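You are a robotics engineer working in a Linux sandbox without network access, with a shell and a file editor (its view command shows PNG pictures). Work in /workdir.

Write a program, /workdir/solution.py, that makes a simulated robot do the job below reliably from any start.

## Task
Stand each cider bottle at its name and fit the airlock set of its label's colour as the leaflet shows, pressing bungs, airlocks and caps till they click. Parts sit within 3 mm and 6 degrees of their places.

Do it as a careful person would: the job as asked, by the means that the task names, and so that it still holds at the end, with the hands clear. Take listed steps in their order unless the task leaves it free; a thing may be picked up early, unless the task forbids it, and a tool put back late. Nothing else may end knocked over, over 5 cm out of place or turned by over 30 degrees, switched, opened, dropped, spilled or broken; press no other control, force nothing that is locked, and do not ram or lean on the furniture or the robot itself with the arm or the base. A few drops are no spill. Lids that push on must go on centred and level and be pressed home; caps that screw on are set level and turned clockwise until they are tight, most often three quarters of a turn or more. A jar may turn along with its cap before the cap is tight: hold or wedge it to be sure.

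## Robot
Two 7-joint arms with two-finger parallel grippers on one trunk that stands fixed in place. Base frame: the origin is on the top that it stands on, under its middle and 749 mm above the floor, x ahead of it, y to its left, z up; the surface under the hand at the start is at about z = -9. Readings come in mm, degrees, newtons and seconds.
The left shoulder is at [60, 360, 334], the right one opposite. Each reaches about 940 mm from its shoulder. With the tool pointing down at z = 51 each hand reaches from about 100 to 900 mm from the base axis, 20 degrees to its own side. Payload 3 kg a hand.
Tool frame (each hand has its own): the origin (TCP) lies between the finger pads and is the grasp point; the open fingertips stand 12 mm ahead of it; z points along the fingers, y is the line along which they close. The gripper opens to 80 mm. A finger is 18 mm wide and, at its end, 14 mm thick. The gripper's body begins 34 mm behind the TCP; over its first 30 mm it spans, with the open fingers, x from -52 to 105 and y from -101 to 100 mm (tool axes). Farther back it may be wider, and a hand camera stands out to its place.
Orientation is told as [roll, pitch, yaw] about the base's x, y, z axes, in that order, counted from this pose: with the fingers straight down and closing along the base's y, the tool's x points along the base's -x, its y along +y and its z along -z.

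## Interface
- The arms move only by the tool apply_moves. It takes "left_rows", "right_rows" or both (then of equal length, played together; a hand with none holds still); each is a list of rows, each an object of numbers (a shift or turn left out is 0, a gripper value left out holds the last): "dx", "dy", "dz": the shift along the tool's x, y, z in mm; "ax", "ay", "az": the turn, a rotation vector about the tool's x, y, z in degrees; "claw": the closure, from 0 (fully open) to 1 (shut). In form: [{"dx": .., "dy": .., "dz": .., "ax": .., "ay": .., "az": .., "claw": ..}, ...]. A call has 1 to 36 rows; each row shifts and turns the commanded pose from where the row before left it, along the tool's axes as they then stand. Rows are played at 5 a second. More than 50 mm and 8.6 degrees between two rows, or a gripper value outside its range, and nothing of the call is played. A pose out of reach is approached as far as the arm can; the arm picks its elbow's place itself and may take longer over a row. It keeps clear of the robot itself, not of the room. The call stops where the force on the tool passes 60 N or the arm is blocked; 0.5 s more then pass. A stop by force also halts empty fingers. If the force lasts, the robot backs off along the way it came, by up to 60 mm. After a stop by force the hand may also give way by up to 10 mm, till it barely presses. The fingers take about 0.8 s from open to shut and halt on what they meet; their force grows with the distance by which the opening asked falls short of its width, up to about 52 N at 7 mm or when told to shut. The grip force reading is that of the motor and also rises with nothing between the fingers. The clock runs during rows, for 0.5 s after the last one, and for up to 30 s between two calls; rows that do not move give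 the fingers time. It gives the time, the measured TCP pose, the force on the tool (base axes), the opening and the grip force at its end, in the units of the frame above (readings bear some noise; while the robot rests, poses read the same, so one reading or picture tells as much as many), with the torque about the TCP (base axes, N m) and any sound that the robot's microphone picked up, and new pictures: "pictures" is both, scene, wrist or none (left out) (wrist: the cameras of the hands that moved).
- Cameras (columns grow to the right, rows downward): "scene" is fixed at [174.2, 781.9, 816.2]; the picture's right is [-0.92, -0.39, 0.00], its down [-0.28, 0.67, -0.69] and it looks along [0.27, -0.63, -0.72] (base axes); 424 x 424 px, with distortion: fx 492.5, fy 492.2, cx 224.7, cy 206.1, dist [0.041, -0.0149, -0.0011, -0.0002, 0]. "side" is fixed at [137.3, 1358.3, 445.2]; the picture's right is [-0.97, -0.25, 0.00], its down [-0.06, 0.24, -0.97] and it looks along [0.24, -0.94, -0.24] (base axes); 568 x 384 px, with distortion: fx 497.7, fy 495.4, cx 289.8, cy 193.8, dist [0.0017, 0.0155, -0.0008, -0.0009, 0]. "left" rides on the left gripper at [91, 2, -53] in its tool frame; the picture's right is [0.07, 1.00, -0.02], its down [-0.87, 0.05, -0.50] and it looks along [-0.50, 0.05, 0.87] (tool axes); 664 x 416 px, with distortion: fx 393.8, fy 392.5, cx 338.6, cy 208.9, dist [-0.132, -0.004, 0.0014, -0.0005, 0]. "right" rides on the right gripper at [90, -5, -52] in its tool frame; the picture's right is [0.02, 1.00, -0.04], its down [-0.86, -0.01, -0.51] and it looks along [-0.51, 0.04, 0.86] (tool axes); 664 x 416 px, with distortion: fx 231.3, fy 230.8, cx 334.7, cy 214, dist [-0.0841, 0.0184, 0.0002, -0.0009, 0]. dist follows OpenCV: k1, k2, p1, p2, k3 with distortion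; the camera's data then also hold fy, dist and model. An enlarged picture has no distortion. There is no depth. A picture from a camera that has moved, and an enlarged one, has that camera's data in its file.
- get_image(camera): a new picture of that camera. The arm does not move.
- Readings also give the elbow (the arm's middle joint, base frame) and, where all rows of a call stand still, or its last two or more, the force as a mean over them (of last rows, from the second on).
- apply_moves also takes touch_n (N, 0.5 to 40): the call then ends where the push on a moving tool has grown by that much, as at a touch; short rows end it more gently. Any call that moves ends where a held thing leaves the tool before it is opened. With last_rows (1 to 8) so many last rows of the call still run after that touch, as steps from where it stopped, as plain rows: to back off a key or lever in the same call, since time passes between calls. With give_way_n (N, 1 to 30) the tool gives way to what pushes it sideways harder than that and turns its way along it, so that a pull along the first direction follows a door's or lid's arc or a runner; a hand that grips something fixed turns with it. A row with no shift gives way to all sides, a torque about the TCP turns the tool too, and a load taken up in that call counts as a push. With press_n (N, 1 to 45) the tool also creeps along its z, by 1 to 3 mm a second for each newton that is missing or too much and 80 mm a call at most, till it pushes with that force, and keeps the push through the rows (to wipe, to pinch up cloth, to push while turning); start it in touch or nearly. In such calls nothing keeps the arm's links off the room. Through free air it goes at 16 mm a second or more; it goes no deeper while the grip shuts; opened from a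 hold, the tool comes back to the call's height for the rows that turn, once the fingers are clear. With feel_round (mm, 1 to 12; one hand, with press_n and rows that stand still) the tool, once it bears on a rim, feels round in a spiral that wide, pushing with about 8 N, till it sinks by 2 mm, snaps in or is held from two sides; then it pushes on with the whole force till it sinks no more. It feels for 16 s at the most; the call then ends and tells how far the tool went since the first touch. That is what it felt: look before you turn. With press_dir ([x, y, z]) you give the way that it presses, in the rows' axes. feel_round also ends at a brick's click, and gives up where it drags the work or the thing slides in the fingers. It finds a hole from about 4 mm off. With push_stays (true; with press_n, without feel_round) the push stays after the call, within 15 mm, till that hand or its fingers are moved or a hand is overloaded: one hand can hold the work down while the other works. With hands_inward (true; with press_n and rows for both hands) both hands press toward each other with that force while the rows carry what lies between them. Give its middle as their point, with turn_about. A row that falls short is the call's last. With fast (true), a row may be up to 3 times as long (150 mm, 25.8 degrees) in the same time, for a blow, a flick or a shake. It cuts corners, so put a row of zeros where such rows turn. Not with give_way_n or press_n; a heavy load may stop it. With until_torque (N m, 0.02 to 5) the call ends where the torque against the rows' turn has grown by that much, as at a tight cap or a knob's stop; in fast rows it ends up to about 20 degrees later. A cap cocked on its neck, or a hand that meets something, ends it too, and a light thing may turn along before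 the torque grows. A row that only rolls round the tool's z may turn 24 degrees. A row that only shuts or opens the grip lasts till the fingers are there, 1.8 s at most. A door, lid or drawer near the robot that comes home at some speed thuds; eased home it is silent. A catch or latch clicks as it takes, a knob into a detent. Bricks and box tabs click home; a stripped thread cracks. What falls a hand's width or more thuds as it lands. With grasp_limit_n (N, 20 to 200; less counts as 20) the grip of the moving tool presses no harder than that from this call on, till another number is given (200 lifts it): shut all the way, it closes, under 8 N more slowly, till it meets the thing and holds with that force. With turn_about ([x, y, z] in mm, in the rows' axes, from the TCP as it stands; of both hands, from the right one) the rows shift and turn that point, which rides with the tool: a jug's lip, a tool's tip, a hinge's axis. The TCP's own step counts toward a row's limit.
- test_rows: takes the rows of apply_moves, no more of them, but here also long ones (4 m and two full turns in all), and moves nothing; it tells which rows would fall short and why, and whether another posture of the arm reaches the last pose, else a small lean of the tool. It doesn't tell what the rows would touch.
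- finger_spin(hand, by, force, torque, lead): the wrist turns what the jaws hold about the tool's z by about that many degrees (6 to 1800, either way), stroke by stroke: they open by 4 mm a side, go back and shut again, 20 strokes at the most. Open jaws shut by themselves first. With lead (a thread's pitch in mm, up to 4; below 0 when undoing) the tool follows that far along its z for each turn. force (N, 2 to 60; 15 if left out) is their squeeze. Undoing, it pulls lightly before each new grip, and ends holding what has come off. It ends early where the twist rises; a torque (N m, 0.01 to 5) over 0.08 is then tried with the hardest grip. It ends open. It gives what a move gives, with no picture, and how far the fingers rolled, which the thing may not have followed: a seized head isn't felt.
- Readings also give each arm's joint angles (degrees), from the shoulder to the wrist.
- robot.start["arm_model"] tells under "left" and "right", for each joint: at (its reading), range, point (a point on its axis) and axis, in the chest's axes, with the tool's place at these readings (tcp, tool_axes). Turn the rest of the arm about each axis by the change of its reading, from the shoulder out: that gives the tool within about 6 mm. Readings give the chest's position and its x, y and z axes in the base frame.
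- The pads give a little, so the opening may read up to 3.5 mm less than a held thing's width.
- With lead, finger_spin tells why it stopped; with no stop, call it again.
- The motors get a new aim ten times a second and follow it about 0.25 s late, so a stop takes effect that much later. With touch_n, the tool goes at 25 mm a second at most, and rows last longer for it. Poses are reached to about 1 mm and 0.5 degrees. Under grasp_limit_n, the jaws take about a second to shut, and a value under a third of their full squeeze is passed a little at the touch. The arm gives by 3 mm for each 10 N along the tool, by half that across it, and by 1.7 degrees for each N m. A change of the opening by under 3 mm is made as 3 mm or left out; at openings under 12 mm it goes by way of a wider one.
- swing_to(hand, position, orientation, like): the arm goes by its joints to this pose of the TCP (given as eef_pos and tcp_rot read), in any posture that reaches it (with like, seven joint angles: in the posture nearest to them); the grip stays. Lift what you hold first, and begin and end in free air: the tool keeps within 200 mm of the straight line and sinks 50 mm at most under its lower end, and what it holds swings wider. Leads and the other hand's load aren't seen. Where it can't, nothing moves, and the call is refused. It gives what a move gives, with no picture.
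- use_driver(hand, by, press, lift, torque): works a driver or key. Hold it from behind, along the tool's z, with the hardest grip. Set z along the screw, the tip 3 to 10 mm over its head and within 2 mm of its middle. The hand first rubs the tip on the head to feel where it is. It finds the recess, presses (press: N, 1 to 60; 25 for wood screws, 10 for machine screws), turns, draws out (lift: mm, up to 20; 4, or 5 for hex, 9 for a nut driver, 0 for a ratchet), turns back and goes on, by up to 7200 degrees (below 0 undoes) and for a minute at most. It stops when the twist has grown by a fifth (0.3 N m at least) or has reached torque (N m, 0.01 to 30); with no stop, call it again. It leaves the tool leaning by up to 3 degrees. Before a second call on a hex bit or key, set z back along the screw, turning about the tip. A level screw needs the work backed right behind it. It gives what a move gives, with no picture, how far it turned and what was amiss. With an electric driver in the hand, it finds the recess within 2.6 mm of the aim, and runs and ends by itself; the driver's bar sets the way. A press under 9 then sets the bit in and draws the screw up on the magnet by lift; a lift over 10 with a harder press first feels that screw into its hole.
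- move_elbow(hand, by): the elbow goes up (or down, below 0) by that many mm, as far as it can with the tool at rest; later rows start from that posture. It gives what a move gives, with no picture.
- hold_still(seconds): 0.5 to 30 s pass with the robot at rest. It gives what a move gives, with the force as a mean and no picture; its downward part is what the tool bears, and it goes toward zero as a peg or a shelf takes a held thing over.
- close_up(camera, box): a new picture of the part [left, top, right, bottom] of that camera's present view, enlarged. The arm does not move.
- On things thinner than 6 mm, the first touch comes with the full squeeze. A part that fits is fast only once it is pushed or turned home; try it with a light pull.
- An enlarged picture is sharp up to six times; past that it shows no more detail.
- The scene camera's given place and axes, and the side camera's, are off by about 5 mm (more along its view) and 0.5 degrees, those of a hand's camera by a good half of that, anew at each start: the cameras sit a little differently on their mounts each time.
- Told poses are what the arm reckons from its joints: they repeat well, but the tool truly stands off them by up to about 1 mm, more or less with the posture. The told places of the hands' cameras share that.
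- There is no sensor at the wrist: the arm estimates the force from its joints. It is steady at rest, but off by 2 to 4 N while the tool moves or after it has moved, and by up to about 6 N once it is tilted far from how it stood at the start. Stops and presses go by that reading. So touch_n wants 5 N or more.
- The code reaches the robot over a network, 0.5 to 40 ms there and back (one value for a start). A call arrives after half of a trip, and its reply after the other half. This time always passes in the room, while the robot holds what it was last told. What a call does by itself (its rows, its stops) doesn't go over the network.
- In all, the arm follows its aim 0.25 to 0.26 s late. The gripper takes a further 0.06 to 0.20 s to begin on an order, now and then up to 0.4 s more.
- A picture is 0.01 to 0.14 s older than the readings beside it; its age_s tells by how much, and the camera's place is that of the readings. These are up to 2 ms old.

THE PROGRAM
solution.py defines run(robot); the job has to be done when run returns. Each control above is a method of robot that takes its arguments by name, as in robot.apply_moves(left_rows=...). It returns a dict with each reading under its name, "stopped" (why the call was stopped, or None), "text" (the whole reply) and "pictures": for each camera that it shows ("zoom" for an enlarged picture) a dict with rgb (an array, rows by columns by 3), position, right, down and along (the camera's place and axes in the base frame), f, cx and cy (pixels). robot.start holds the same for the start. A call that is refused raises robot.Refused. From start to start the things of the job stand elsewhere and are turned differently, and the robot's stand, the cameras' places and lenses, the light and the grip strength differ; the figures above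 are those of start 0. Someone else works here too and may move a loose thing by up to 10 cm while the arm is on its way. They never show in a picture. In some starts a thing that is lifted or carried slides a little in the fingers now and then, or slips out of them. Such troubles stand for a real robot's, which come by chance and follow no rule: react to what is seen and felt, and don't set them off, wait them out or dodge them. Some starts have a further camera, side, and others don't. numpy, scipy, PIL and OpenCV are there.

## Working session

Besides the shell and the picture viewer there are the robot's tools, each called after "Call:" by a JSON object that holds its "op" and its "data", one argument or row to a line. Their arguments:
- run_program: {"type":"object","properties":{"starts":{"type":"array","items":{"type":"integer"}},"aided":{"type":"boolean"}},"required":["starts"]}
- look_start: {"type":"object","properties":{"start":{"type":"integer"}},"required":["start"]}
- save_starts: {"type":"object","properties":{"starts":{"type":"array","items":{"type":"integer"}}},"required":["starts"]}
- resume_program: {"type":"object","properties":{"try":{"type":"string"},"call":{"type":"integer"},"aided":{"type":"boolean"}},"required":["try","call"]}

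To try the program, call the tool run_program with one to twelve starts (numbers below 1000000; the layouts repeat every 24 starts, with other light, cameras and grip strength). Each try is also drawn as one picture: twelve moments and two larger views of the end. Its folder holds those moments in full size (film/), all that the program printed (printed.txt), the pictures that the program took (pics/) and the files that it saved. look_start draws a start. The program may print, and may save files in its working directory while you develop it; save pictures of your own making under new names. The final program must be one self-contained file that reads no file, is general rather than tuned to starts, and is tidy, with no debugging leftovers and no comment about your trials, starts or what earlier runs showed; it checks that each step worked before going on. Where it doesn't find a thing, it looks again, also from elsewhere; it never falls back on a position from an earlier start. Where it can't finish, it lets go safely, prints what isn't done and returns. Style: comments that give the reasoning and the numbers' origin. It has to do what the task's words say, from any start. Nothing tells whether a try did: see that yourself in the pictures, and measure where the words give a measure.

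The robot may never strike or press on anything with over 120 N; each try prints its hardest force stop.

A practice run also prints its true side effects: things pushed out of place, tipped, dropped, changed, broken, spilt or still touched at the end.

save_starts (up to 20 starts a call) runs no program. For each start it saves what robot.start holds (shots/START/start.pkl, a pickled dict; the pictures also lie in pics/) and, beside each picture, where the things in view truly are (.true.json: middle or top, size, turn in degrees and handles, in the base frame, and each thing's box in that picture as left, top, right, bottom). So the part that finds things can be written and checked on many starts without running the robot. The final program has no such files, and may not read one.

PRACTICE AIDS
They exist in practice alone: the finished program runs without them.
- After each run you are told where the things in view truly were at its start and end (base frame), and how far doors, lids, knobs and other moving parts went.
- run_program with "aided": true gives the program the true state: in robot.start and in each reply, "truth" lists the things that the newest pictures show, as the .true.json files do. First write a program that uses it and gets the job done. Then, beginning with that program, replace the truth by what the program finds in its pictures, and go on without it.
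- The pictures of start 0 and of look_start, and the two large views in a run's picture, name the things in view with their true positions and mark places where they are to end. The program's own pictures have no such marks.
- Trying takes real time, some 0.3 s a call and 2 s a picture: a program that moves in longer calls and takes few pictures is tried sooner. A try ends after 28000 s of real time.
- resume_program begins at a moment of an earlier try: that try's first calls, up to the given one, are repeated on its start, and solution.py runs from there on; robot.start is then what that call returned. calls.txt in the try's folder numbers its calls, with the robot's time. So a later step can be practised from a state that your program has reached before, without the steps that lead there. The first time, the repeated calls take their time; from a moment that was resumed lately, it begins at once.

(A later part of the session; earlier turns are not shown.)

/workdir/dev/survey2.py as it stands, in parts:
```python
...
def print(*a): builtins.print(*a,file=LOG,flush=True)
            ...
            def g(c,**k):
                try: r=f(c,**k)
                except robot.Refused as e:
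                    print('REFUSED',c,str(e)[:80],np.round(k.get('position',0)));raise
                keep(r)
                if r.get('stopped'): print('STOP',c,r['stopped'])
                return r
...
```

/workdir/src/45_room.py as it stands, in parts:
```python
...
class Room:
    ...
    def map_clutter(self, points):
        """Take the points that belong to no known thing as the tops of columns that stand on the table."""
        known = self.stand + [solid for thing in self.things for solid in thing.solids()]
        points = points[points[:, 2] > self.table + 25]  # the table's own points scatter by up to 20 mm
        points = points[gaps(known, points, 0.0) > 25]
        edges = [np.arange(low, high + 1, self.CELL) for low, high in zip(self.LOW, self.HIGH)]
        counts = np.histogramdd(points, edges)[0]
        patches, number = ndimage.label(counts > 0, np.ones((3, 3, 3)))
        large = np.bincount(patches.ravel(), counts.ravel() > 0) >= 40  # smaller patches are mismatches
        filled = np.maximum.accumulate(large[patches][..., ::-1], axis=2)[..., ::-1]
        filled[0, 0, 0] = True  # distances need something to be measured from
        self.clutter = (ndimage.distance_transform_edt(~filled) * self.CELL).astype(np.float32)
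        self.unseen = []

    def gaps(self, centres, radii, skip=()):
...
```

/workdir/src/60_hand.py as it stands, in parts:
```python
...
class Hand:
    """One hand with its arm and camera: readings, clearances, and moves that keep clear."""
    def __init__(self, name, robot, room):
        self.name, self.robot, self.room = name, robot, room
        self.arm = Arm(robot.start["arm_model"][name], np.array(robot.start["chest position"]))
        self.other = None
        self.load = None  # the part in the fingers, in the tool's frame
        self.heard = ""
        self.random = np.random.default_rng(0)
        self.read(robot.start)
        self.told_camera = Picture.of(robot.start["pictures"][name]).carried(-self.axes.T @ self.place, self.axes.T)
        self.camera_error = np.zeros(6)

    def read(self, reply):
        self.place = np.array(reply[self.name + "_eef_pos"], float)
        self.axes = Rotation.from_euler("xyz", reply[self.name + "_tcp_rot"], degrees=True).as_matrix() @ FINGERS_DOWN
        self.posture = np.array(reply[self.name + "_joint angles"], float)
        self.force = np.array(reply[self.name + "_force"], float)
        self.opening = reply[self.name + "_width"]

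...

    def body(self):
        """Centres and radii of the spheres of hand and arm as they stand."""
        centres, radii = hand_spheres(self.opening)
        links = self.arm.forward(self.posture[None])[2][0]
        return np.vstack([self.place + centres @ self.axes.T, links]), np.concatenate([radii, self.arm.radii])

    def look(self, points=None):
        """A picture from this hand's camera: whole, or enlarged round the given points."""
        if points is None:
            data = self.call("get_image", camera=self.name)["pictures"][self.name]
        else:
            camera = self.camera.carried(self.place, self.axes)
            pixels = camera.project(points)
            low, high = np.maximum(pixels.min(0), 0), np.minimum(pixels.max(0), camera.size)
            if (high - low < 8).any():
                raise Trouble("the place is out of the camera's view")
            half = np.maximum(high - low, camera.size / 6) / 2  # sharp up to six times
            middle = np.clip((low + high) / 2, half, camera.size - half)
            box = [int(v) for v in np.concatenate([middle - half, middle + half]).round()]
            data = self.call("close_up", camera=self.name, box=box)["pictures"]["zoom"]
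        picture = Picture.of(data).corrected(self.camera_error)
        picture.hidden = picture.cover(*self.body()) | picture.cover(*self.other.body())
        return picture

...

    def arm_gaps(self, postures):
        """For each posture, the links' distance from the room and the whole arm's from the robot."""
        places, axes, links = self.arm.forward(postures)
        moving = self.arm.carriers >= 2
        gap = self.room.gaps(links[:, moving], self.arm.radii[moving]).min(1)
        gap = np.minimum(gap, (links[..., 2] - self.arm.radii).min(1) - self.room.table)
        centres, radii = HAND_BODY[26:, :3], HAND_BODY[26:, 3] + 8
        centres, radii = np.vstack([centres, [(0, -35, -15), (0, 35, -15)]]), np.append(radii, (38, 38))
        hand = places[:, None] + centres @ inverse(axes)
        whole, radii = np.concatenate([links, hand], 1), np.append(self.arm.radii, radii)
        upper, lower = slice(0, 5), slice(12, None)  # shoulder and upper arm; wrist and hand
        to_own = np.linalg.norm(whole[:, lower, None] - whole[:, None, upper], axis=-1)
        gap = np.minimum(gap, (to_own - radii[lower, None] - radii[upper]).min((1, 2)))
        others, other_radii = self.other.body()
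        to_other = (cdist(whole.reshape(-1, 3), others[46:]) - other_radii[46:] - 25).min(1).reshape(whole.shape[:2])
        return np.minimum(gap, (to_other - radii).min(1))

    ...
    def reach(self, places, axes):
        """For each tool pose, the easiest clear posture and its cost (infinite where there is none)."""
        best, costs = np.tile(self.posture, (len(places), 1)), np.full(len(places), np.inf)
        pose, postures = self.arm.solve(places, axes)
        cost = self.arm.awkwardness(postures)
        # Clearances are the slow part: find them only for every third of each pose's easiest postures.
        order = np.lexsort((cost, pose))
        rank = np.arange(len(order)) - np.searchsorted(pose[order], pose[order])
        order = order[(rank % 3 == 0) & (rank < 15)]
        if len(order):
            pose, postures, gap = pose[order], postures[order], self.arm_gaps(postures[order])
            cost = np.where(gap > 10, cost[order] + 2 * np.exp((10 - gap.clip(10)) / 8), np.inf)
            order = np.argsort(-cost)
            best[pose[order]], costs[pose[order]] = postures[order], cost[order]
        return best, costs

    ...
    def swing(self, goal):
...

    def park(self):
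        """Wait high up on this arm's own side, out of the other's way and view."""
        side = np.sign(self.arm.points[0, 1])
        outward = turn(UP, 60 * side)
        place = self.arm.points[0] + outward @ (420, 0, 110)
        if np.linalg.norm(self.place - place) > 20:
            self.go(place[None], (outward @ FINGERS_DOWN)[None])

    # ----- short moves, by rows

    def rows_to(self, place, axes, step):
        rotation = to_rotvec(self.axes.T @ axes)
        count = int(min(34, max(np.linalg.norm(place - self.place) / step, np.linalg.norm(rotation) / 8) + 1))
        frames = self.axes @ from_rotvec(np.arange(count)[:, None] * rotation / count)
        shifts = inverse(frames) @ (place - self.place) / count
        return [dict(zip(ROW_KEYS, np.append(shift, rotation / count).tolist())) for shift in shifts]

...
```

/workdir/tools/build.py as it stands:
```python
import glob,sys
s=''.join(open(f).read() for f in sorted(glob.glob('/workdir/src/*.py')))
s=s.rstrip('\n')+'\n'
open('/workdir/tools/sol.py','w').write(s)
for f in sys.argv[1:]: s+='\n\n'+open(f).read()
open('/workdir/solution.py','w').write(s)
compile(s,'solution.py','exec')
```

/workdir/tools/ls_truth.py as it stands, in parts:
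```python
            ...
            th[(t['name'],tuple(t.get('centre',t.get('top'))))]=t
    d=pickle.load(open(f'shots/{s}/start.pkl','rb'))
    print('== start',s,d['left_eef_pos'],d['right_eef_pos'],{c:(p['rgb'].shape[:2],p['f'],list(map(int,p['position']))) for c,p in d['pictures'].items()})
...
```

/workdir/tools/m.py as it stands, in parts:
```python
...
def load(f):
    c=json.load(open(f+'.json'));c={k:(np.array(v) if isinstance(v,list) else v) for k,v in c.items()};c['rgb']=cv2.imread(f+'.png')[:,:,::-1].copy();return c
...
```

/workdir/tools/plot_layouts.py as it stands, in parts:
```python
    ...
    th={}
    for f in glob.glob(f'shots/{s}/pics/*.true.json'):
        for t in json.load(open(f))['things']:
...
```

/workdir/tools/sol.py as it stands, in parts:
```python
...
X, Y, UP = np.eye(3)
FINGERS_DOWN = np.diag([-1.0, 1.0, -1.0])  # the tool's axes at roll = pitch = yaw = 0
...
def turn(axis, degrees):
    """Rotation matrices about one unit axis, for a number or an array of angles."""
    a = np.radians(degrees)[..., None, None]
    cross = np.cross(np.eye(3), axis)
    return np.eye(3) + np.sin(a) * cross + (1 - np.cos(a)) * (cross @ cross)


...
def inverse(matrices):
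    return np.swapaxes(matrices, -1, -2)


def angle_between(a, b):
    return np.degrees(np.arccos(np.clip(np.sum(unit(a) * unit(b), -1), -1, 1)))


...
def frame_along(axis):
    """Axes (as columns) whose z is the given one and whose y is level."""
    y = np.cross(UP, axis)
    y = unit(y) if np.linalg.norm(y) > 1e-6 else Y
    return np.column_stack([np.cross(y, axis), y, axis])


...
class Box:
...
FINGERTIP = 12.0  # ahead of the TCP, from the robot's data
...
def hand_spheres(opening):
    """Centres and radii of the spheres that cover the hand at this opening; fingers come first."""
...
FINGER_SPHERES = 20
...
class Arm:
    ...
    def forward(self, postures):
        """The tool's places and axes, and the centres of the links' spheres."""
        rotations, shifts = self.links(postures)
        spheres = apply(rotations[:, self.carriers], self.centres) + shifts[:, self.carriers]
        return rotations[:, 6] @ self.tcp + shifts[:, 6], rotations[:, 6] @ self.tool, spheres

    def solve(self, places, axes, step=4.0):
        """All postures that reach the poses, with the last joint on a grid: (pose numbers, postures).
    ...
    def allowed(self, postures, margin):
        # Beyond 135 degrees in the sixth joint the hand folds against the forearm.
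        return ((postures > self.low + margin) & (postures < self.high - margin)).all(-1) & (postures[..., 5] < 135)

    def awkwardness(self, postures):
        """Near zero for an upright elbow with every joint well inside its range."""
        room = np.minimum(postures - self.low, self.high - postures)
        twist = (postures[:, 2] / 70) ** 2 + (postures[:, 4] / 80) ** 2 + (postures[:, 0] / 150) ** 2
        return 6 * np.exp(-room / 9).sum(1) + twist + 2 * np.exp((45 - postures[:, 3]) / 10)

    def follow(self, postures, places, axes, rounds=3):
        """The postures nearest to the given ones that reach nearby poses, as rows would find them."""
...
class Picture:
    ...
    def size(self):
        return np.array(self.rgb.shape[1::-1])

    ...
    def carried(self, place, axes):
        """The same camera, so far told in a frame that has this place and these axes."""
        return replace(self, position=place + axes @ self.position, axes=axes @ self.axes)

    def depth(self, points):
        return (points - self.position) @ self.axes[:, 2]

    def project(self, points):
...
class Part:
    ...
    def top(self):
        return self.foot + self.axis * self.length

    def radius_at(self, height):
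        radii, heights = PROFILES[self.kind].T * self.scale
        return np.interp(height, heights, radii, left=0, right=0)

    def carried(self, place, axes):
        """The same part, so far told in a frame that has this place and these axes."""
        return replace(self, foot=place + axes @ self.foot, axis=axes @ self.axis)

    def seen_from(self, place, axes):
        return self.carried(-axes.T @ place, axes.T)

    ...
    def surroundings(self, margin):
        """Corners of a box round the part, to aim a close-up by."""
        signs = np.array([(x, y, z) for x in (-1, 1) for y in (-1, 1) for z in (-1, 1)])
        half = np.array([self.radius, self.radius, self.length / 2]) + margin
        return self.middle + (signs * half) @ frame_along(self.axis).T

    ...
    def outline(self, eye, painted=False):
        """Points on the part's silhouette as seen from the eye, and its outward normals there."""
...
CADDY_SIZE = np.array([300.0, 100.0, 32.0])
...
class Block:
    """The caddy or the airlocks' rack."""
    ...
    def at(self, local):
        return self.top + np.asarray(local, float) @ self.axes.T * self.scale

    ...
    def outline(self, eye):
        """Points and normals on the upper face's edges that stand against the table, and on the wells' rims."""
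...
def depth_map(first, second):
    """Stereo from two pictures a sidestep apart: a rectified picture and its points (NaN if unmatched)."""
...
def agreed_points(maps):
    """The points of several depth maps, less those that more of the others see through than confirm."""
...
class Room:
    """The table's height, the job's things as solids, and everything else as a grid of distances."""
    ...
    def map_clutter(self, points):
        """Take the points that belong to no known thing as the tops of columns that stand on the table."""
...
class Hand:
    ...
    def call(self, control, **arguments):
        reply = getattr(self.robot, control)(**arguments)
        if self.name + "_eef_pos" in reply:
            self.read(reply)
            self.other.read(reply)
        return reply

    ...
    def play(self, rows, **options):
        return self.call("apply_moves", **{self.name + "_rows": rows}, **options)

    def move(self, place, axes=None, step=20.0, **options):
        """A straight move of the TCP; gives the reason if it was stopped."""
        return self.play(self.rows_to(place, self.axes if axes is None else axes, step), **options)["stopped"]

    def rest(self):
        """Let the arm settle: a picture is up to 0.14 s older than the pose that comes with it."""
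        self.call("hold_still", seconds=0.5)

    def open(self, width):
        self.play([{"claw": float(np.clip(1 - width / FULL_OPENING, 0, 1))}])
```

```bash
cd /workdir && for s in 0 3 5 6; do cp runs/009_start$s/data.pkl data/v$s.pkl; head -5 runs/009_start$s/log.txt | cut -c1-200; done
cat > tools/dat.py <<'EOF'
import sys,pickle,time;sys.path.insert(0,'/workdir/tools')
from sol import *
def unpack(d):
    d=dict(d);d['rgb']=cv2.imdecode(d['rgb'],1);d['hidden']=cv2.imdecode(d['hidden'],0)>0;return Picture(**d)
COL={'apple':'green','pear':'yellow','cherry':'red'}
def truth_things(th):
    parts=[];caddy=None;other=[]
    C=[t for t in th if 'caddy' in t['name']][0];s=C['size'][0]/300
    caddy=Block(CADDY_SIZE,np.array(C['centre'])+16*s*UP,C['yaw'],s)
    for t in th:
        n=t['name'];w=n.split()
        if n.endswith('cider bottle'): kind,col='bottle',COL[w[0]]
        elif w[-1] in('bung','cap','airlock'): kind,col=w[-1],w[0]
        elif w[-1]=='bell': kind,col='bell','white'
        else:
            if 'caddy' not in n: other.append(t)
            continue
        ax=turn(UP,t['yaw'])@turn(Y,t.get('tilt',0))@UP
        p=Part(kind,col,np.zeros(3),ax,s);p.foot=np.array(t['centre'])-ax*p.length/2;parts.append(p)
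    return caddy,parts,other
def hmap(P,cell=5):
    H=np.full((1100//cell,1700//cell),-99.)
    i=((1000-P[:,0])/cell).astype(int);j=((850-P[:,1])/cell).astype(int);k=(i>=0)&(i<H.shape[0])&(j>=0)&(j<H.shape[1])&(P[:,2]>-60)
    np.maximum.at(H,(i[k],j[k]),P[k,2]);im=cv2.applyColorMap(np.clip((H+30)/400*255,0,255).astype(np.uint8),cv2.COLORMAP_TURBO);im[H<-90]=0;return im
def draw(pic,things,k=1,col=(255,0,255),im=None,**kw):
    if im is None: im=cv2.resize(pic.rgb[:,:,::-1],None,fx=k,fy=k,interpolation=cv2.INTER_CUBIC if k>1 else cv2.INTER_AREA)
    for t in things:
        P=t.outline(pic.position,**kw)[0];P=P[pic.depth(P)>20]
        for u in (pic.project(P)+.5)*k-.5:
            if 0<=u[0]<im.shape[1]-1 and 0<=u[1]<im.shape[0]-1: im[int(round(u[1])),int(round(u[0]))]=col
    return im
def sheet(ims,n,out='view/a.png',size=None):
    if size: ims=[cv2.resize(i,None,fx=min(size[0]/i.shape[1],size[1]/i.shape[0]),fy=min(size[0]/i.shape[1],size[1]/i.shape[0]),interpolation=cv2.INTER_AREA) for i in ims]
    h=max(i.shape[0] for i in ims);w=max(i.shape[1] for i in ims);R=(len(ims)+n-1)//n
    M=np.zeros((R*h,n*w,3),np.uint8)
    for i,im in enumerate(ims): M[i//n*h:i//n*h+im.shape[0],i%n*w:i%n*w+im.shape[1]]=im
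    cv2.imwrite(out,M)
EOF
cat > /tmp/t1.py <<'EOF'
import sys;sys.path.insert(0,'tools')
from dat import *
ims=[]
for s in map(int,sys.argv[1:]):
    D=pickle.load(open(f'data/v{s}.pkl','rb'));t=time.time()
    maps=[depth_map(unpack(a),unpack(b)) for h,a,b in D['survey']];t1=time.time()
    P=agreed_points(maps);t2=time.time()
    room=Room();room.caddy,room.parts,other=truth_things(list(D['truth'].values()));room.table=room.caddy.top[2]-32*room.caddy.scale
    print([(o['name'],o.get('centre'),o.get('size'),o.get('yaw')) for o in other])
    room.map_clutter(P);print(t1-t,t2-t1,time.time()-t2,len(P),np.median(P[np.abs(P[:,2])<40,2]),room.table,[unpack(z).rgb.shape for h,z in D['zoom']][:1])
    Q=(np.argwhere(room.clutter==0)+.5)*10+Room.LOW
    ims+=[hmap(P),cv2.resize(hmap(Q,10),None,fx=2,fy=2,interpolation=0)]
sheet([cv2.resize(i,None,fx=1.2,fy=1.2) for i in ims],4)
EOF
python3 /tmp/t1.py 0 3 5 6
```

```text
survey 67.9777352809906
survey 79.48892116546631
survey 73.49322509765625
survey 73.55991411209106
[]
3.4040894508361816 0.5682339668273926 0.21042442321777344 354330 -7.3522444 -8.84 [(415, 664, 3)]
[]
3.2424609661102295 0.7079780101776123 0.21323728561401367 487087 -2.6812406 -3.1999999999999993 [(415, 664, 3)]
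[]
3.196781873703003 0.5707981586456299 0.17633056640625 396713 -6.82621 -7.626666666666669 [(415, 664, 3)]
[]
3.325681447982788 0.6318080425262451 0.20244956016540527 457824 0.32291546 0.013333333333331865 [(415, 664, 3)]
```

View /workdir/view/a.png

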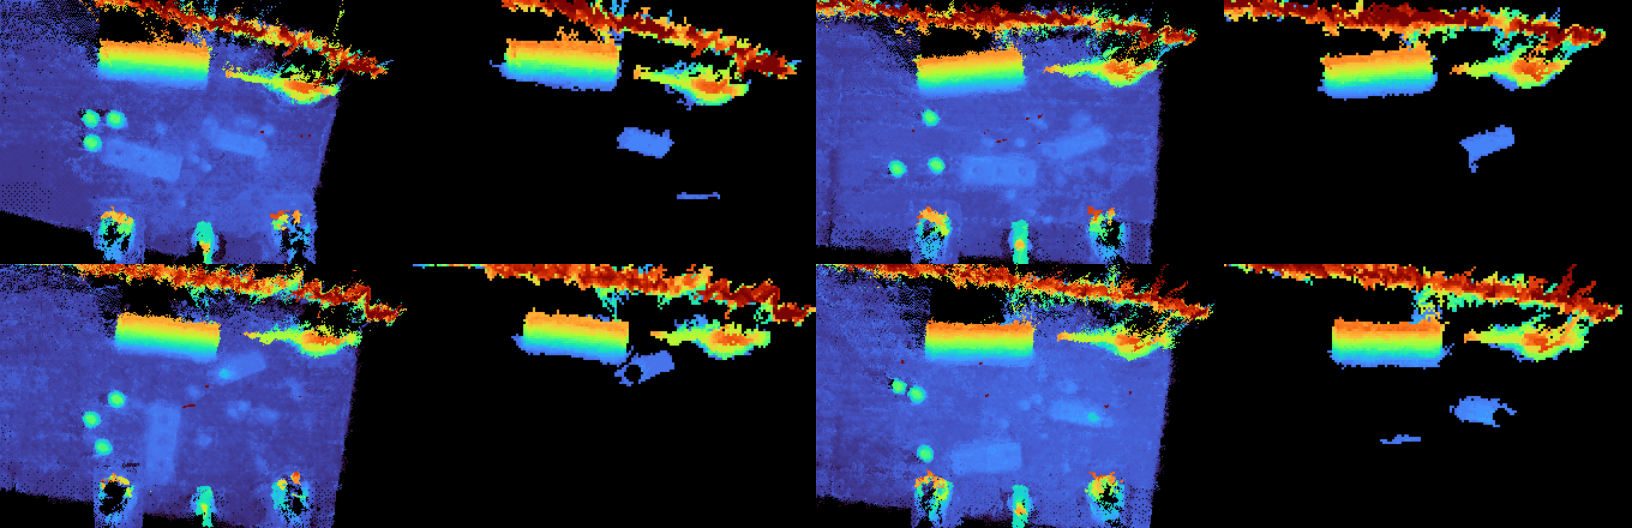

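```bash
cd /workdir && python3 - <<'EOF'
p='/workdir/src/45_room.py';s=open(p).read()
old=s[s.index("        counts = np.histogramdd"):s.index("        filled[0, 0, 0]")]
new='''        patches, _ = ndimage.label(np.histogramdd(points, edges)[0] > 0, np.ones((3, 3, 3)))
        # Mismatches make small patches, or flat ones in the lowest 60 mm.
        real = (np.bincount(patches.ravel()) >= 40) & np.isin(np.arange(patches.max() + 1), patches[..., 6:])
        filled = np.maximum.accumulate((real[patches] & (patches > 0))[..., ::-1], axis=2)[..., ::-1]
'''
s=s.replace(old,new);open(p,'w').write(s)

p='/workdir/src/60_hand.py';s=open(p).read()
s=s.replace('''        self.camera_error = np.zeros(6)

''','''        self.camera_error = np.zeros(6)
        # It waits high up on its own side, out of the other arm's way and view.
        outward = turn(UP, 60 * np.sign(self.arm.points[0, 1]))
        place, axes = self.arm.points[0] + outward @ (420, 0, 130), outward @ FINGERS_DOWN
        postures = self.arm.solve(place[None], axes[None])[1]
        self.parked = postures[self.arm.awkwardness(postures).argmin()]

''')
old=s[s.index("    def body(self):"):s.index("    def look(self")]
new='''    def body(self, posture=None):
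        """Centres and radii of the spheres of hand and arm, as they stand or in the given posture."""
        (place,), (axes,), (links,) = self.arm.forward(np.array([self.posture if posture is None else posture]))
        centres, radii = hand_spheres(self.opening)
        return np.vstack([place + centres @ axes.T, links]), np.concatenate([radii, self.arm.radii])

'''
s=s.replace(old,new)
s=s.replace('''    def arm_gaps(self, postures):''','''    def arm_gaps(self, postures, other_posture=None):''').replace("others, other_radii = self.other.body()\n","others, other_radii = self.other.body(other_posture)\n")
s=s.replace("self.arm_gaps(postures[order])","self.arm_gaps(postures[order], self.other.parked)")
old=s[s.index("    def park(self):"):s.index("    # ----- short moves")]
new='''    def park(self):
        if np.abs(self.posture - self.parked).max() > 10:
            self.swing(self.parked)

'''
s=s.replace(old,new)
open(p,'w').write(s)
EOF
cat > src/70_plan.py <<'EOF'

# ---------------------------------------------------------------------------------------------
# Choosing how to hold a part and from which side to come
# ---------------------------------------------------------------------------------------------

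HOVER = 50.0  # the hand comes straight down from this height, from which its camera sees the spot

# For each kind: (the TCP's depth under the part's top, its tilts against the fingers, a cost).
# The tips reach 12 mm further: they stay above the bottle's lip when they hold a bung by its flange,
# above the cup's rim with a bell deep in it, and above the table with a cap. An airlock that lies
# is taken at a slant, half of the quarter turn that stands it up.
GRIPS = {
    "bottle": [(6, (0, -15, 15, -30, 30), 0)],
    "bung": [(-2.5, (0, -20, 20, -35, 35), 0)],
    "airlock": [(18, (0, -20, 20, -45, 45, -60, 60), 0)],
    "bell": [(-3, (0, -20, 20, -35, 35), 0)],
    "cap": [(-2.5, (0, -15, 15, -30, 30), 0)],
}


def grips(part):
    """The ways of holding the part: (the part in the tool's frame, a cost)."""
    for depth, tilts, cost in GRIPS[part.kind]:
        for tilt in tilts:
            axis = turn(Y, tilt) @ -UP
            yield replace(part, foot=-axis * (part.length - depth), axis=axis), cost + abs(tilt) / 20


def grip_width(held):
    """The part's width between the pads, which reach from 5 mm behind the TCP to the tips."""
    middle = (3.5 * UP - held.foot) @ held.axis
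    return 2 * held.radius_at(middle + np.linspace(-8, 8, 9)).max()


@dataclass
class Station:
    """Where a hand works on a part, and its arm's posture while it hovers above that."""
    cost: float
    hand: "Hand" = None
    place: np.ndarray = None
    axes: np.ndarray = None
    posture: np.ndarray = None
    opening: float = 0.0


def find_station(hand, part, held, opening, skip):
    """The best of the poses all round the part's axis in which it lies in the hand as held does."""
    axes = frame_along(part.axis) @ turn(UP, np.arange(0, 360, 10.0)) @ frame_along(held.axis).T
    axes = axes[(np.abs(axes[:, 2, 1]) < 0.12) & (axes[:, 2, 2] < 0.05)]  # closing level, not from below
    places = part.foot - axes @ held.foot
    centres, radii = hand_spheres(opening)
    spheres = places[:, None] + centres @ inverse(axes)
    gap = np.min([hand.room.gaps(spheres + rise * UP, radii, skip) for rise in (0, 12, 28, HOVER)], 0)
    gap[:, FINGER_SPHERES:] = np.minimum(gap, spheres[..., 2] - radii - hand.room.table)[:, FINGER_SPHERES:] - 2
    gap = gap.min(1)
    places, axes, gap = places[gap > 1], axes[gap > 1], gap[gap > 1]
    if not len(gap):
        return Station(np.inf)
    above, cost = hand.reach(places + HOVER * UP, axes)
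    below = hand.arm.follow(hand.arm.follow(above, places + HOVER / 2 * UP, axes), places - 10 * UP, axes)
    possible = hand.arm.allowed(below, 4) & (below[:, 3] > 40) & (hand.arm_gaps(below, hand.other.parked) > 0)
    cost = np.where(possible, np.maximum(cost, hand.arm.awkwardness(below)) + 8 * np.exp(-gap / 5), np.inf)
    best = cost.argmin()
    return Station(cost[best], hand, places[best], axes[best], above[best], opening)


def plan_transfer(hands, part, goal, support):
    """The best way to take the part to the goal in one grip: cost, the grip and both stations."""
    best = (np.inf, None, None, None)
    for held, cost in sorted(grips(part), key=lambda grip: grip[1]):
        for hand in hands:
            if cost < best[0] - 1:  # the stations' own costs come to 1 at the very least
                take = find_station(hand, part, held, grip_width(held) + 12, [part])
                if cost + take.cost < best[0]:
                    leave = find_station(hand, goal, held, grip_width(held) + 10, [part] + support)
                    if cost + take.cost + leave.cost < best[0]:
                        best = (cost + take.cost + leave.cost, held, take, leave)
    return best

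EOF
python3 tools/build.py && cat > /tmp/t2.py <<'EOF'
import sys;sys.path.insert(0,'tools')
from dat import *
import json,glob
class Rb: pass
def load(s):
    r=Rb();r.start=pickle.load(open(f'shots/{s}/start.pkl','rb'));th={}
    for f in glob.glob(f'shots/{s}/pics/*.true.json'):
        d=json.load(open(f));d=d if isinstance(d,list) else d.get('things',d)
        for t in d: th[(t['name'],tuple(t.get('centre',())))]=t
    room=Room();room.unseen=[];room.caddy,room.parts,other=truth_things(list(th.values()));room.table=room.caddy.top[2]-32*room.caddy.scale
    L=Hand('left',r,room);R=Hand('right',r,room);L.other=R;R.other=L
    return room,L,R,other
if __name__=='__main__':
  for s in map(int,sys.argv[1:]):
    room,L,R,other=load(s);C=room.caddy;k=C.scale;t=time.time();res=[];stack={i:[] for i in range(3)}
    for kind,z in(('bottle',4),('bung',140),('airlock',146),('bell',206),('cap',220)):
        for i,col in enumerate(('green','yellow','red')):
            ps=[p for p in room.parts if p.kind==kind and not p.fitted and (p.colour==col or kind=='bell')]
            if not ps: res.append('--');continue
            p=ps[0];g=replace(p,foot=C.at(((i-1)*100,0,z-32)),axis=UP)
            c,held,a,b=plan_transfer((L,R),p,g,stack[i])
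            res.append(f'{a.hand.name[0]}{c:.0f}/{angle_between(held.axis,-UP):.0f}' if held else 'INF')
            p.foot,p.axis,p.fitted=g.foot-(30*UP if kind=='bell' else 0),UP,True;stack[i].append(p)
    print(s,f'{time.time()-t:.0f}s',' '.join(res))
EOF
python3 /tmp/t2.py 0 1 2 3 5 6 7 8 9 10 11 12 13 14 15 16 17 18 19 20 21 22 23
```

```text
0 2s l3/30 l2/30 l2/15 r2/0 r1/0 r0/0 r7/45 r7/60 r4/60 r2/0 r1/0 r1/0 l2/15 r1/0 l2/15
1 2s r2/15 r2/15 l5/30 r2/20 r1/0 r1/0 l8/60 r4/60 r4/60 r2/20 l3/20 l2/20 r4/15 l3/30 l2/15
2 2s r3/30 r2/15 r1/0 r1/0 r3/35 l4/35 r4/45 l5/60 l6/60 l2/20 r1/0 r1/0 l2/15 l4/30 l8/30
3 2s l3/30 l2/15 r1/0 r6/35 r1/0 l1/0 r4/60 l4/60 INF r3/0 r1/0 l2/0 l3/30 l2/15 l1/0
5 2s r4/30 r3/30 r2/15 l6/35 r1/0 r1/0 r9/60 r0/0 r6/45 l5/35 r0/0 r1/0 l5/30 r3/30 l3/15
6 3s r3/30 l3/30 INF l2/20 l3/35 l11/35 l2/20 r4/60 l7/60 r1/0 r1/0 l6/35 l2/15 l4/30 INF
7 1s l2/30 l2/15 INF r1/0 l1/0 l5/20 r4/60 l4/60 INF l2/20 r2/20 r1/0 l4/30 l1/0 l1/15
8 2s l3/30 r2/15 l2/15 l3/35 r1/0 r1/0 l4/60 INF r4/60 l3/35 r0/0 r1/0 l3/30 r2/15 l2/15
9 1s r1/15 r1/0 l2/15 l3/20 l1/0 l1/0 l6/60 l4/60 l1/0 r1/0 l2/20 l1/0 l2/15 l2/15 l3/30
10 2s r1/15 r2/15 l2/30 r2/0 r4/20 r1/0 r4/60 r0/0 r0/0 l4/35 r0/0 r2/0 l6/30 r2/15 r2/0
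11 2s r1/15 r1/0 l2/15 r2/20 l3/35 l2/20 r4/60 l4/60 r5/60 r3/20 r1/0 l2/0 r4/15 l3/30 l5/30
12 2s r4/30 l1/0 r2/15 INF r9/35 r2/20 r4/60 r2/20 r3/60 l2/0 l1/0 l2/0 l3/15 r3/30 r4/30
13 2s INF r1/15 l3/30 r2/20 l4/20 l1/0 r4/60 r4/60 l1/0 r2/20 r1/0 l1/0 l4/30 l2/15 l1/0
14 1s INF l1/0 r2/15 l1/0 r1/0 l2/0 r6/60 r4/45 r5/45 l2/20 r1/0 r0/0 l1/0 l2/15 l1/0
15 2s r2/0 r1/0 l5/30 r2/20 r2/20 r2/20 INF l4/60 r4/60 r1/0 r1/0 l5/35 l2/15 l3/30 l4/30
16 2s r2/15 l2/30 l2/15 r2/0 r1/0 r2/0 r4/60 l4/60 l4/60 r2/20 l2/20 l2/20 l4/30 l4/30 l2/0
17 2s r2/15 r1/0 l3/30 r3/20 r1/0 l3/20 r2/0 l4/60 r2/20 r2/20 INF r2/0 l3/30 l3/30 l3/30
18 2s l2/15 r4/30 l1/0 r10/35 r4/35 l1/0 r4/60 r4/60 r4/60 l1/0 r4/35 l0/0 r4/30 r3/30 r3/30
19 2s r2/15 r1/0 l5/30 r2/0 INF r3/35 INF r1/0 r4/60 l2/20 r2/20 l3/35 INF l3/30 r2/15
20 1s l1/0 l2/15 r1/0 r0/0 r2/0 r2/0 r9/60 r5/60 l5/60 r1/0 l2/20 r1/0 l1/0 l2/15 l2/15
21 2s l1/0 r2/15 r3/30 l1/0 l2/20 l1/0 r3/60 r7/60 r5/60 r2/20 r2/0 l2/20 r7/30 l2/15 l2/15
22 2s r2/30 r0/0 r2/0 r1/0 l3/20 r7/20 r6/60 l4/60 l4/60 r1/0 r2/0 l2/0 r3/30 l2/30 l2/15
23 2s l3/30 r1/0 INF l3/35 r1/0 r1/0 l5/60 l3/60 l5/60 r2/20 r0/0 r2/20 l2/15 l2/15 l2/15
```

```bash
cd /workdir && cat > dev/common.py <<'EOF'
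import pickle,time,builtins,os
LOG=open('log.txt','w')
def print(*a): builtins.print(*a,file=LOG,flush=True)
np.set_printoptions(precision=1,suppress=True,linewidth=200)
def pack(p):
    d=dict(p.__dict__);d['rgb']=cv2.imencode('.png',d['rgb'])[1];d['hidden']=cv2.imencode('.png',d['hidden'].astype(np.uint8))[1];return d
COL={'apple':'green','pear':'yellow','cherry':'red'}
def truth_parts(th,s):
    parts=[]
    for t in th:
        n=t['name'];w=n.split()
        if n.endswith('cider bottle'): kind,col='bottle',COL[w[0]]
        elif w[-1] in('bung','cap','airlock'): kind,col=w[-1],w[0]
        elif w[-1]=='bell': kind,col='bell','white'
        else: continue
        ax=turn(UP,t['yaw'])@turn(Y,t.get('tilt',0))@UP
        p=Part(kind,col,np.zeros(3),ax,s);p.foot=np.array(t['centre'])-ax*p.length/2;parts.append(p)
    return parts
EOF
cat > dev/exp1.py <<'EOF'
def run(robot):
    print(os.path.exists('/workdir/data'),os.getcwd())
    room=Room();room.unseen=[Box(np.array([850.,0,0]),np.eye(3),np.array([200.,1000,300]))]
    L=Hand('left',robot,room);R=Hand('right',robot,room);L.other=R;R.other=L
    th=robot.start['truth'];C=[t for t in th if 'caddy' in t['name']][0];s=C['size'][0]/300
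    room.caddy=C=Block(CADDY_SIZE,np.array(C['centre'])+16*s*UP,C['yaw'],s);room.table=C.top[2]-32*s
    room.parts=truth_parts(th,s);out=[];last={}
    for h in(L,R):
        def wrap(f,h=h):
            def g(c,**k):
                try: r=f(c,**k)
                except robot.Refused as e:
                    print('REFUSED',c,str(e)[:80]);raise
                if 'truth' in r: last['truth']=r['truth']
                if c=='apply_moves':
                    print('  ',h.name[0],r['t'],h.place,'F',h.force,'w',h.opening,r[h.name+'_grip_force'],{a:b for a,b in k.items() if 'rows' not in a},r['stopped'],{k:v for k,v in r.items() if not(k.startswith(('left','right','chest')) or k in('t','text','pictures','stopped','truth'))})
                    if 'click' in r['text'] and not last.get('shown'): last['shown']=1;print(r['text'])
                return r
            return g
        h.call=wrap(h.call)
    def shot(h,tag,pts):
        try: p=h.look(pts)
        except Trouble: return
        out.append((tag,h.name,h.place,h.axes,h.opening,pack(p),last.get('truth')))
    def truly(h,p):
        h.call('get_image',camera='scene');c=[q for q in truth_parts(last['truth'],s) if q.kind==p.kind and q.colour==p.colour]
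        h.call('get_image',camera=h.name);c+=[q for q in truth_parts(last['truth'],s) if q.kind==p.kind and q.colour==p.colour]
        return min(c,key=lambda q:np.linalg.norm(q.foot-p.foot)) if c else None
    for h in(L,R): h.move(np.append(h.place[:2],420),step=40)
    stack={i:[] for i in range(3)}
    try:
      for kind,rel in(('bottle',0),('bung',-14),('airlock',-20),('bell',-23),('cap',-9)):
        for i,col in enumerate(('green','yellow','red')):
            p=[p for p in room.parts if p.kind==kind and not p.fitted and (p.colour==col or kind=='bell')][0]
            g=replace(p,foot=C.at(((i-1)*100,0,4-32)) if kind=='bottle' else [q for q in stack[i] if q.kind!='bell'][-1].top+rel*s*UP,axis=UP)
            for k in range(3):
                c,held,a,b=plan_transfer((L,R),p,g,stack[i]);h=a.hand
                print('==',p,p.foot,'->',g.foot,h.name,c,held.axis*10)
                h.other.park();h.open(a.opening);h.swing(a.posture);h.rest()
                q=truly(h,p);d=np.linalg.norm(q.foot-p.foot);p.foot,p.axis=q.foot,q.axis
                if d<1: break
                print('MOVED',d)
            shot(h,f'take {p}',p.surroundings(10))
            h.move(a.place,a.axes,step=8,touch_n=15);h.play([{'claw':1}],grasp_limit_n=200 if i!=1 else 25)
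            h.load=held;room.parts.remove(p)
            h.move(h.place+HOVER*UP,step=10);h.rest();shot(h,f'held {p}',held.carried(h.place,h.axes).surroundings(8))
            q=truly(h,held.carried(h.place,h.axes));print('in hand',q and (q.seen_from(h.place,h.axes).foot-held.foot,angle_between(q.axis,h.axes@held.axis)))
            h.swing(b.posture);h.rest();shot(h,f'over {p}',np.vstack([g.surroundings(10),held.carried(h.place,h.axes).foot]))
            q=truly(h,held.carried(h.place,h.axes));print('in hand',q and (q.seen_from(h.place,h.axes).foot-held.foot,angle_between(q.axis,h.axes@held.axis)))
            print('aim',b.place)
            h.move(b.place+(32 if kind!='cap' else 15)*UP,b.axes,step=8)
            h.move(b.place-(0 if kind=='bell' else 6)*UP,b.axes,step=3,touch_n=8)
            if kind in('bung','airlock','cap') and i==0:
                for n in(15,25,35,45): h.play([{}]*8,press_n=n,press_dir=(h.axes.T@-UP).tolist())
                h.move(h.place+12*UP,step=3)
            h.open(b.opening);h.move(h.place+HOVER*UP,step=15);h.load=None
            p.foot,p.axis,p.fitted=g.foot,UP,True;room.parts.append(p);stack[i].append(p)
            h.rest();shot(h,f'left {p}',g.surroundings(10));q=truly(h,p);print('placed',q and (q.foot-g.foot,angle_between(q.axis,UP)))
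            if kind in('bung','airlock','cap'):
                w={'bung':0,'airlock':16,'cap':0}[kind]
                tip=replace(p,foot=(p.length+FINGERTIP)*UP,axis=-UP)
                st=min((find_station(x,p,tip,w,stack[i]) for x in(h,h.other)),key=lambda t:t.cost+3*(t.hand is not h));h=st.hand;print('press',st.cost,st.place)
                h.other.park();h.open(w);h.swing(st.posture);h.move(st.place-3*UP,st.axes,step=4,touch_n=8)
                for n in(15,25,35,45): h.play([{}]*8,press_n=n)
                h.move(h.place+(HOVER+12)*UP,step=12);h.rest();shot(h,f'pressed {p}',g.surroundings(10));q=truly(h,p);print('pressed',q and (q.foot-g.foot,angle_between(q.axis,UP)))
            if q: p.foot=q.middle-UP*p.length/2
    finally:
        pickle.dump(out,open('data.pkl','wb'))
EOF
sed -i 's|cost + abs(tilt) / 20|cost + abs(tilt) / 8|' src/70_plan.py
python3 tools/build.py dev/common.py dev/exp1.py; cat > /tmp/t3.py <<'EOF'
import sys;sys.path.insert(0,'tools')
from dat import *
D=pickle.load(open('data/v0.pkl','rb'));C,parts,_=truth_things(list(D['truth'].values()))
sheet([draw(unpack(z),parts,1.2) for h,z in (D['zoom'][7],D['zoom'][2])],2)
EOF
python3 /tmp/t3.py
```

```text
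(no output)
```

View /workdir/view/a.png

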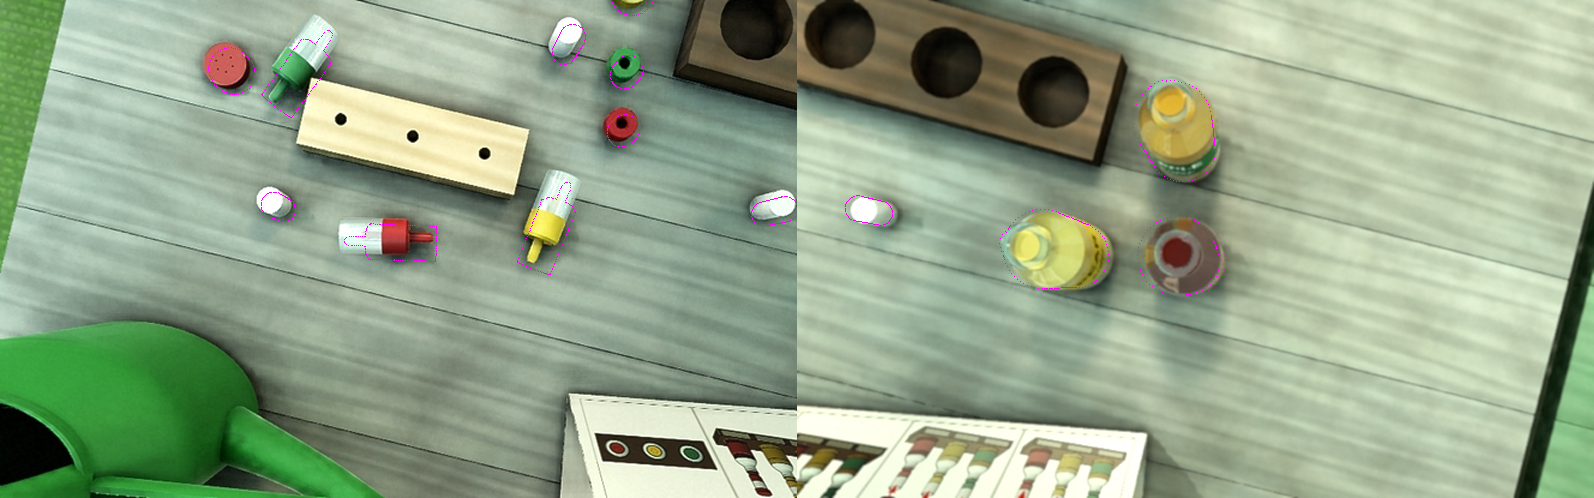

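```bash
cd /workdir && sed -i "s/turn(Y,t.get('tilt',0))/turn(Y,-t.get('tilt',0))/" dev/common.py tools/dat.py && python3 tools/build.py dev/common.py dev/exp1.py
```

```text
(no output)
```

Call:
{"op": "run_program", "data": {
  "starts": [0],
  "aided": true
}}

```text
start 0: the program crashed; ended at 337 s after 300 calls; force stops 0; side effects: none; picture: runs/010_start0/film.png
truly, at the start (base frame, mm): bottle caddy middle [336.0, 257.0, 7.0], turned -106.0 degrees; apple cider bottle middle [408.0, 469.0, 65.0], turned 79.0 degrees; airlock bell middle [467.0, 183.0, 8.0], turned 66.0 degrees; pear cider bottle middle [507.0, 369.0, 65.0], turned 163.0 degrees; airlock bell middle [315.0, -4.0, 8.0], turned 6.0 degrees; cherry cider bottle middle [513.0, 473.0, 65.0], turned 155.0 degrees; airlock bell middle [462.0, -268.0, 8.0], turned 161.0 degrees; green bung middle [341.0, 48.0, 4.0], turned 72.0 degrees; green airlock middle [336.0, -245.0, 7.0], turned -36.0 degrees; green airlock cap middle [160.0, -167.0, -3.0], turned 158.0 degrees; yellow bung middle [161.0, 100.0, 4.0], turned 27.0 degrees; yellow airlock middle [479.0, -20.0, 7.0], turned -22.0 degrees; yellow airlock cap middle [261.0, 60.0, -3.0], turned 117.0 degrees; red bung middle [394.0, 45.0, 4.0], turned -124.0 degrees; red airlock middle [494.0, -166.0, 7.0], turned 88.0 degrees; red airlock cap middle [334.0, -314.0, -3.0], turned -109.0 degrees
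truly, at the end (base frame, mm): bottle caddy middle [337.0, 259.0, 7.0], turned -106.0 degrees; apple cider bottle middle [366.0, 354.0, 73.0], turned 69.0 degrees; airlock bell middle [467.0, 183.0, 8.0], turned 66.0 degrees; pear cider bottle middle [339.0, 259.0, 73.0], turned 144.0 degrees; airlock bell middle [315.0, -4.0, 8.0], turned 6.0 degrees; cherry cider bottle middle [310.0, 164.0, 73.0], turned 85.0 degrees; airlock bell middle [462.0, -268.0, 8.0], turned 161.0 degrees; green bung middle [366.0, 354.0, 147.0], turned -8.0 degrees; green airlock middle [366.0, 354.0, 180.0], turned 10.0 degrees; green airlock cap middle [160.0, -167.0, -3.0], turned 158.0 degrees; yellow bung middle [339.0, 259.0, 147.0], turned 60.0 degrees; yellow airlock middle [458.0, 281.0, 8.0], turned -100.0 degrees; yellow airlock cap middle [261.0, 60.0, -3.0], turned 117.0 degrees; red bung middle [310.0, 164.0, 147.0], turned -167.0 degrees; red airlock middle [494.0, -166.0, 7.0], turned 88.0 degrees; leaflet middle [755.0, 208.0, 127.0], turned -95.0 degrees
Traceback (most recent call last):
  File "solution.py", line 1064, in run
    c,held,a,b=plan_transfer((L,R),p,g,stack[i]);h=a.hand
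                                                   ^^^^^^
AttributeError: 'NoneType' object has no attribute 'hand'
```

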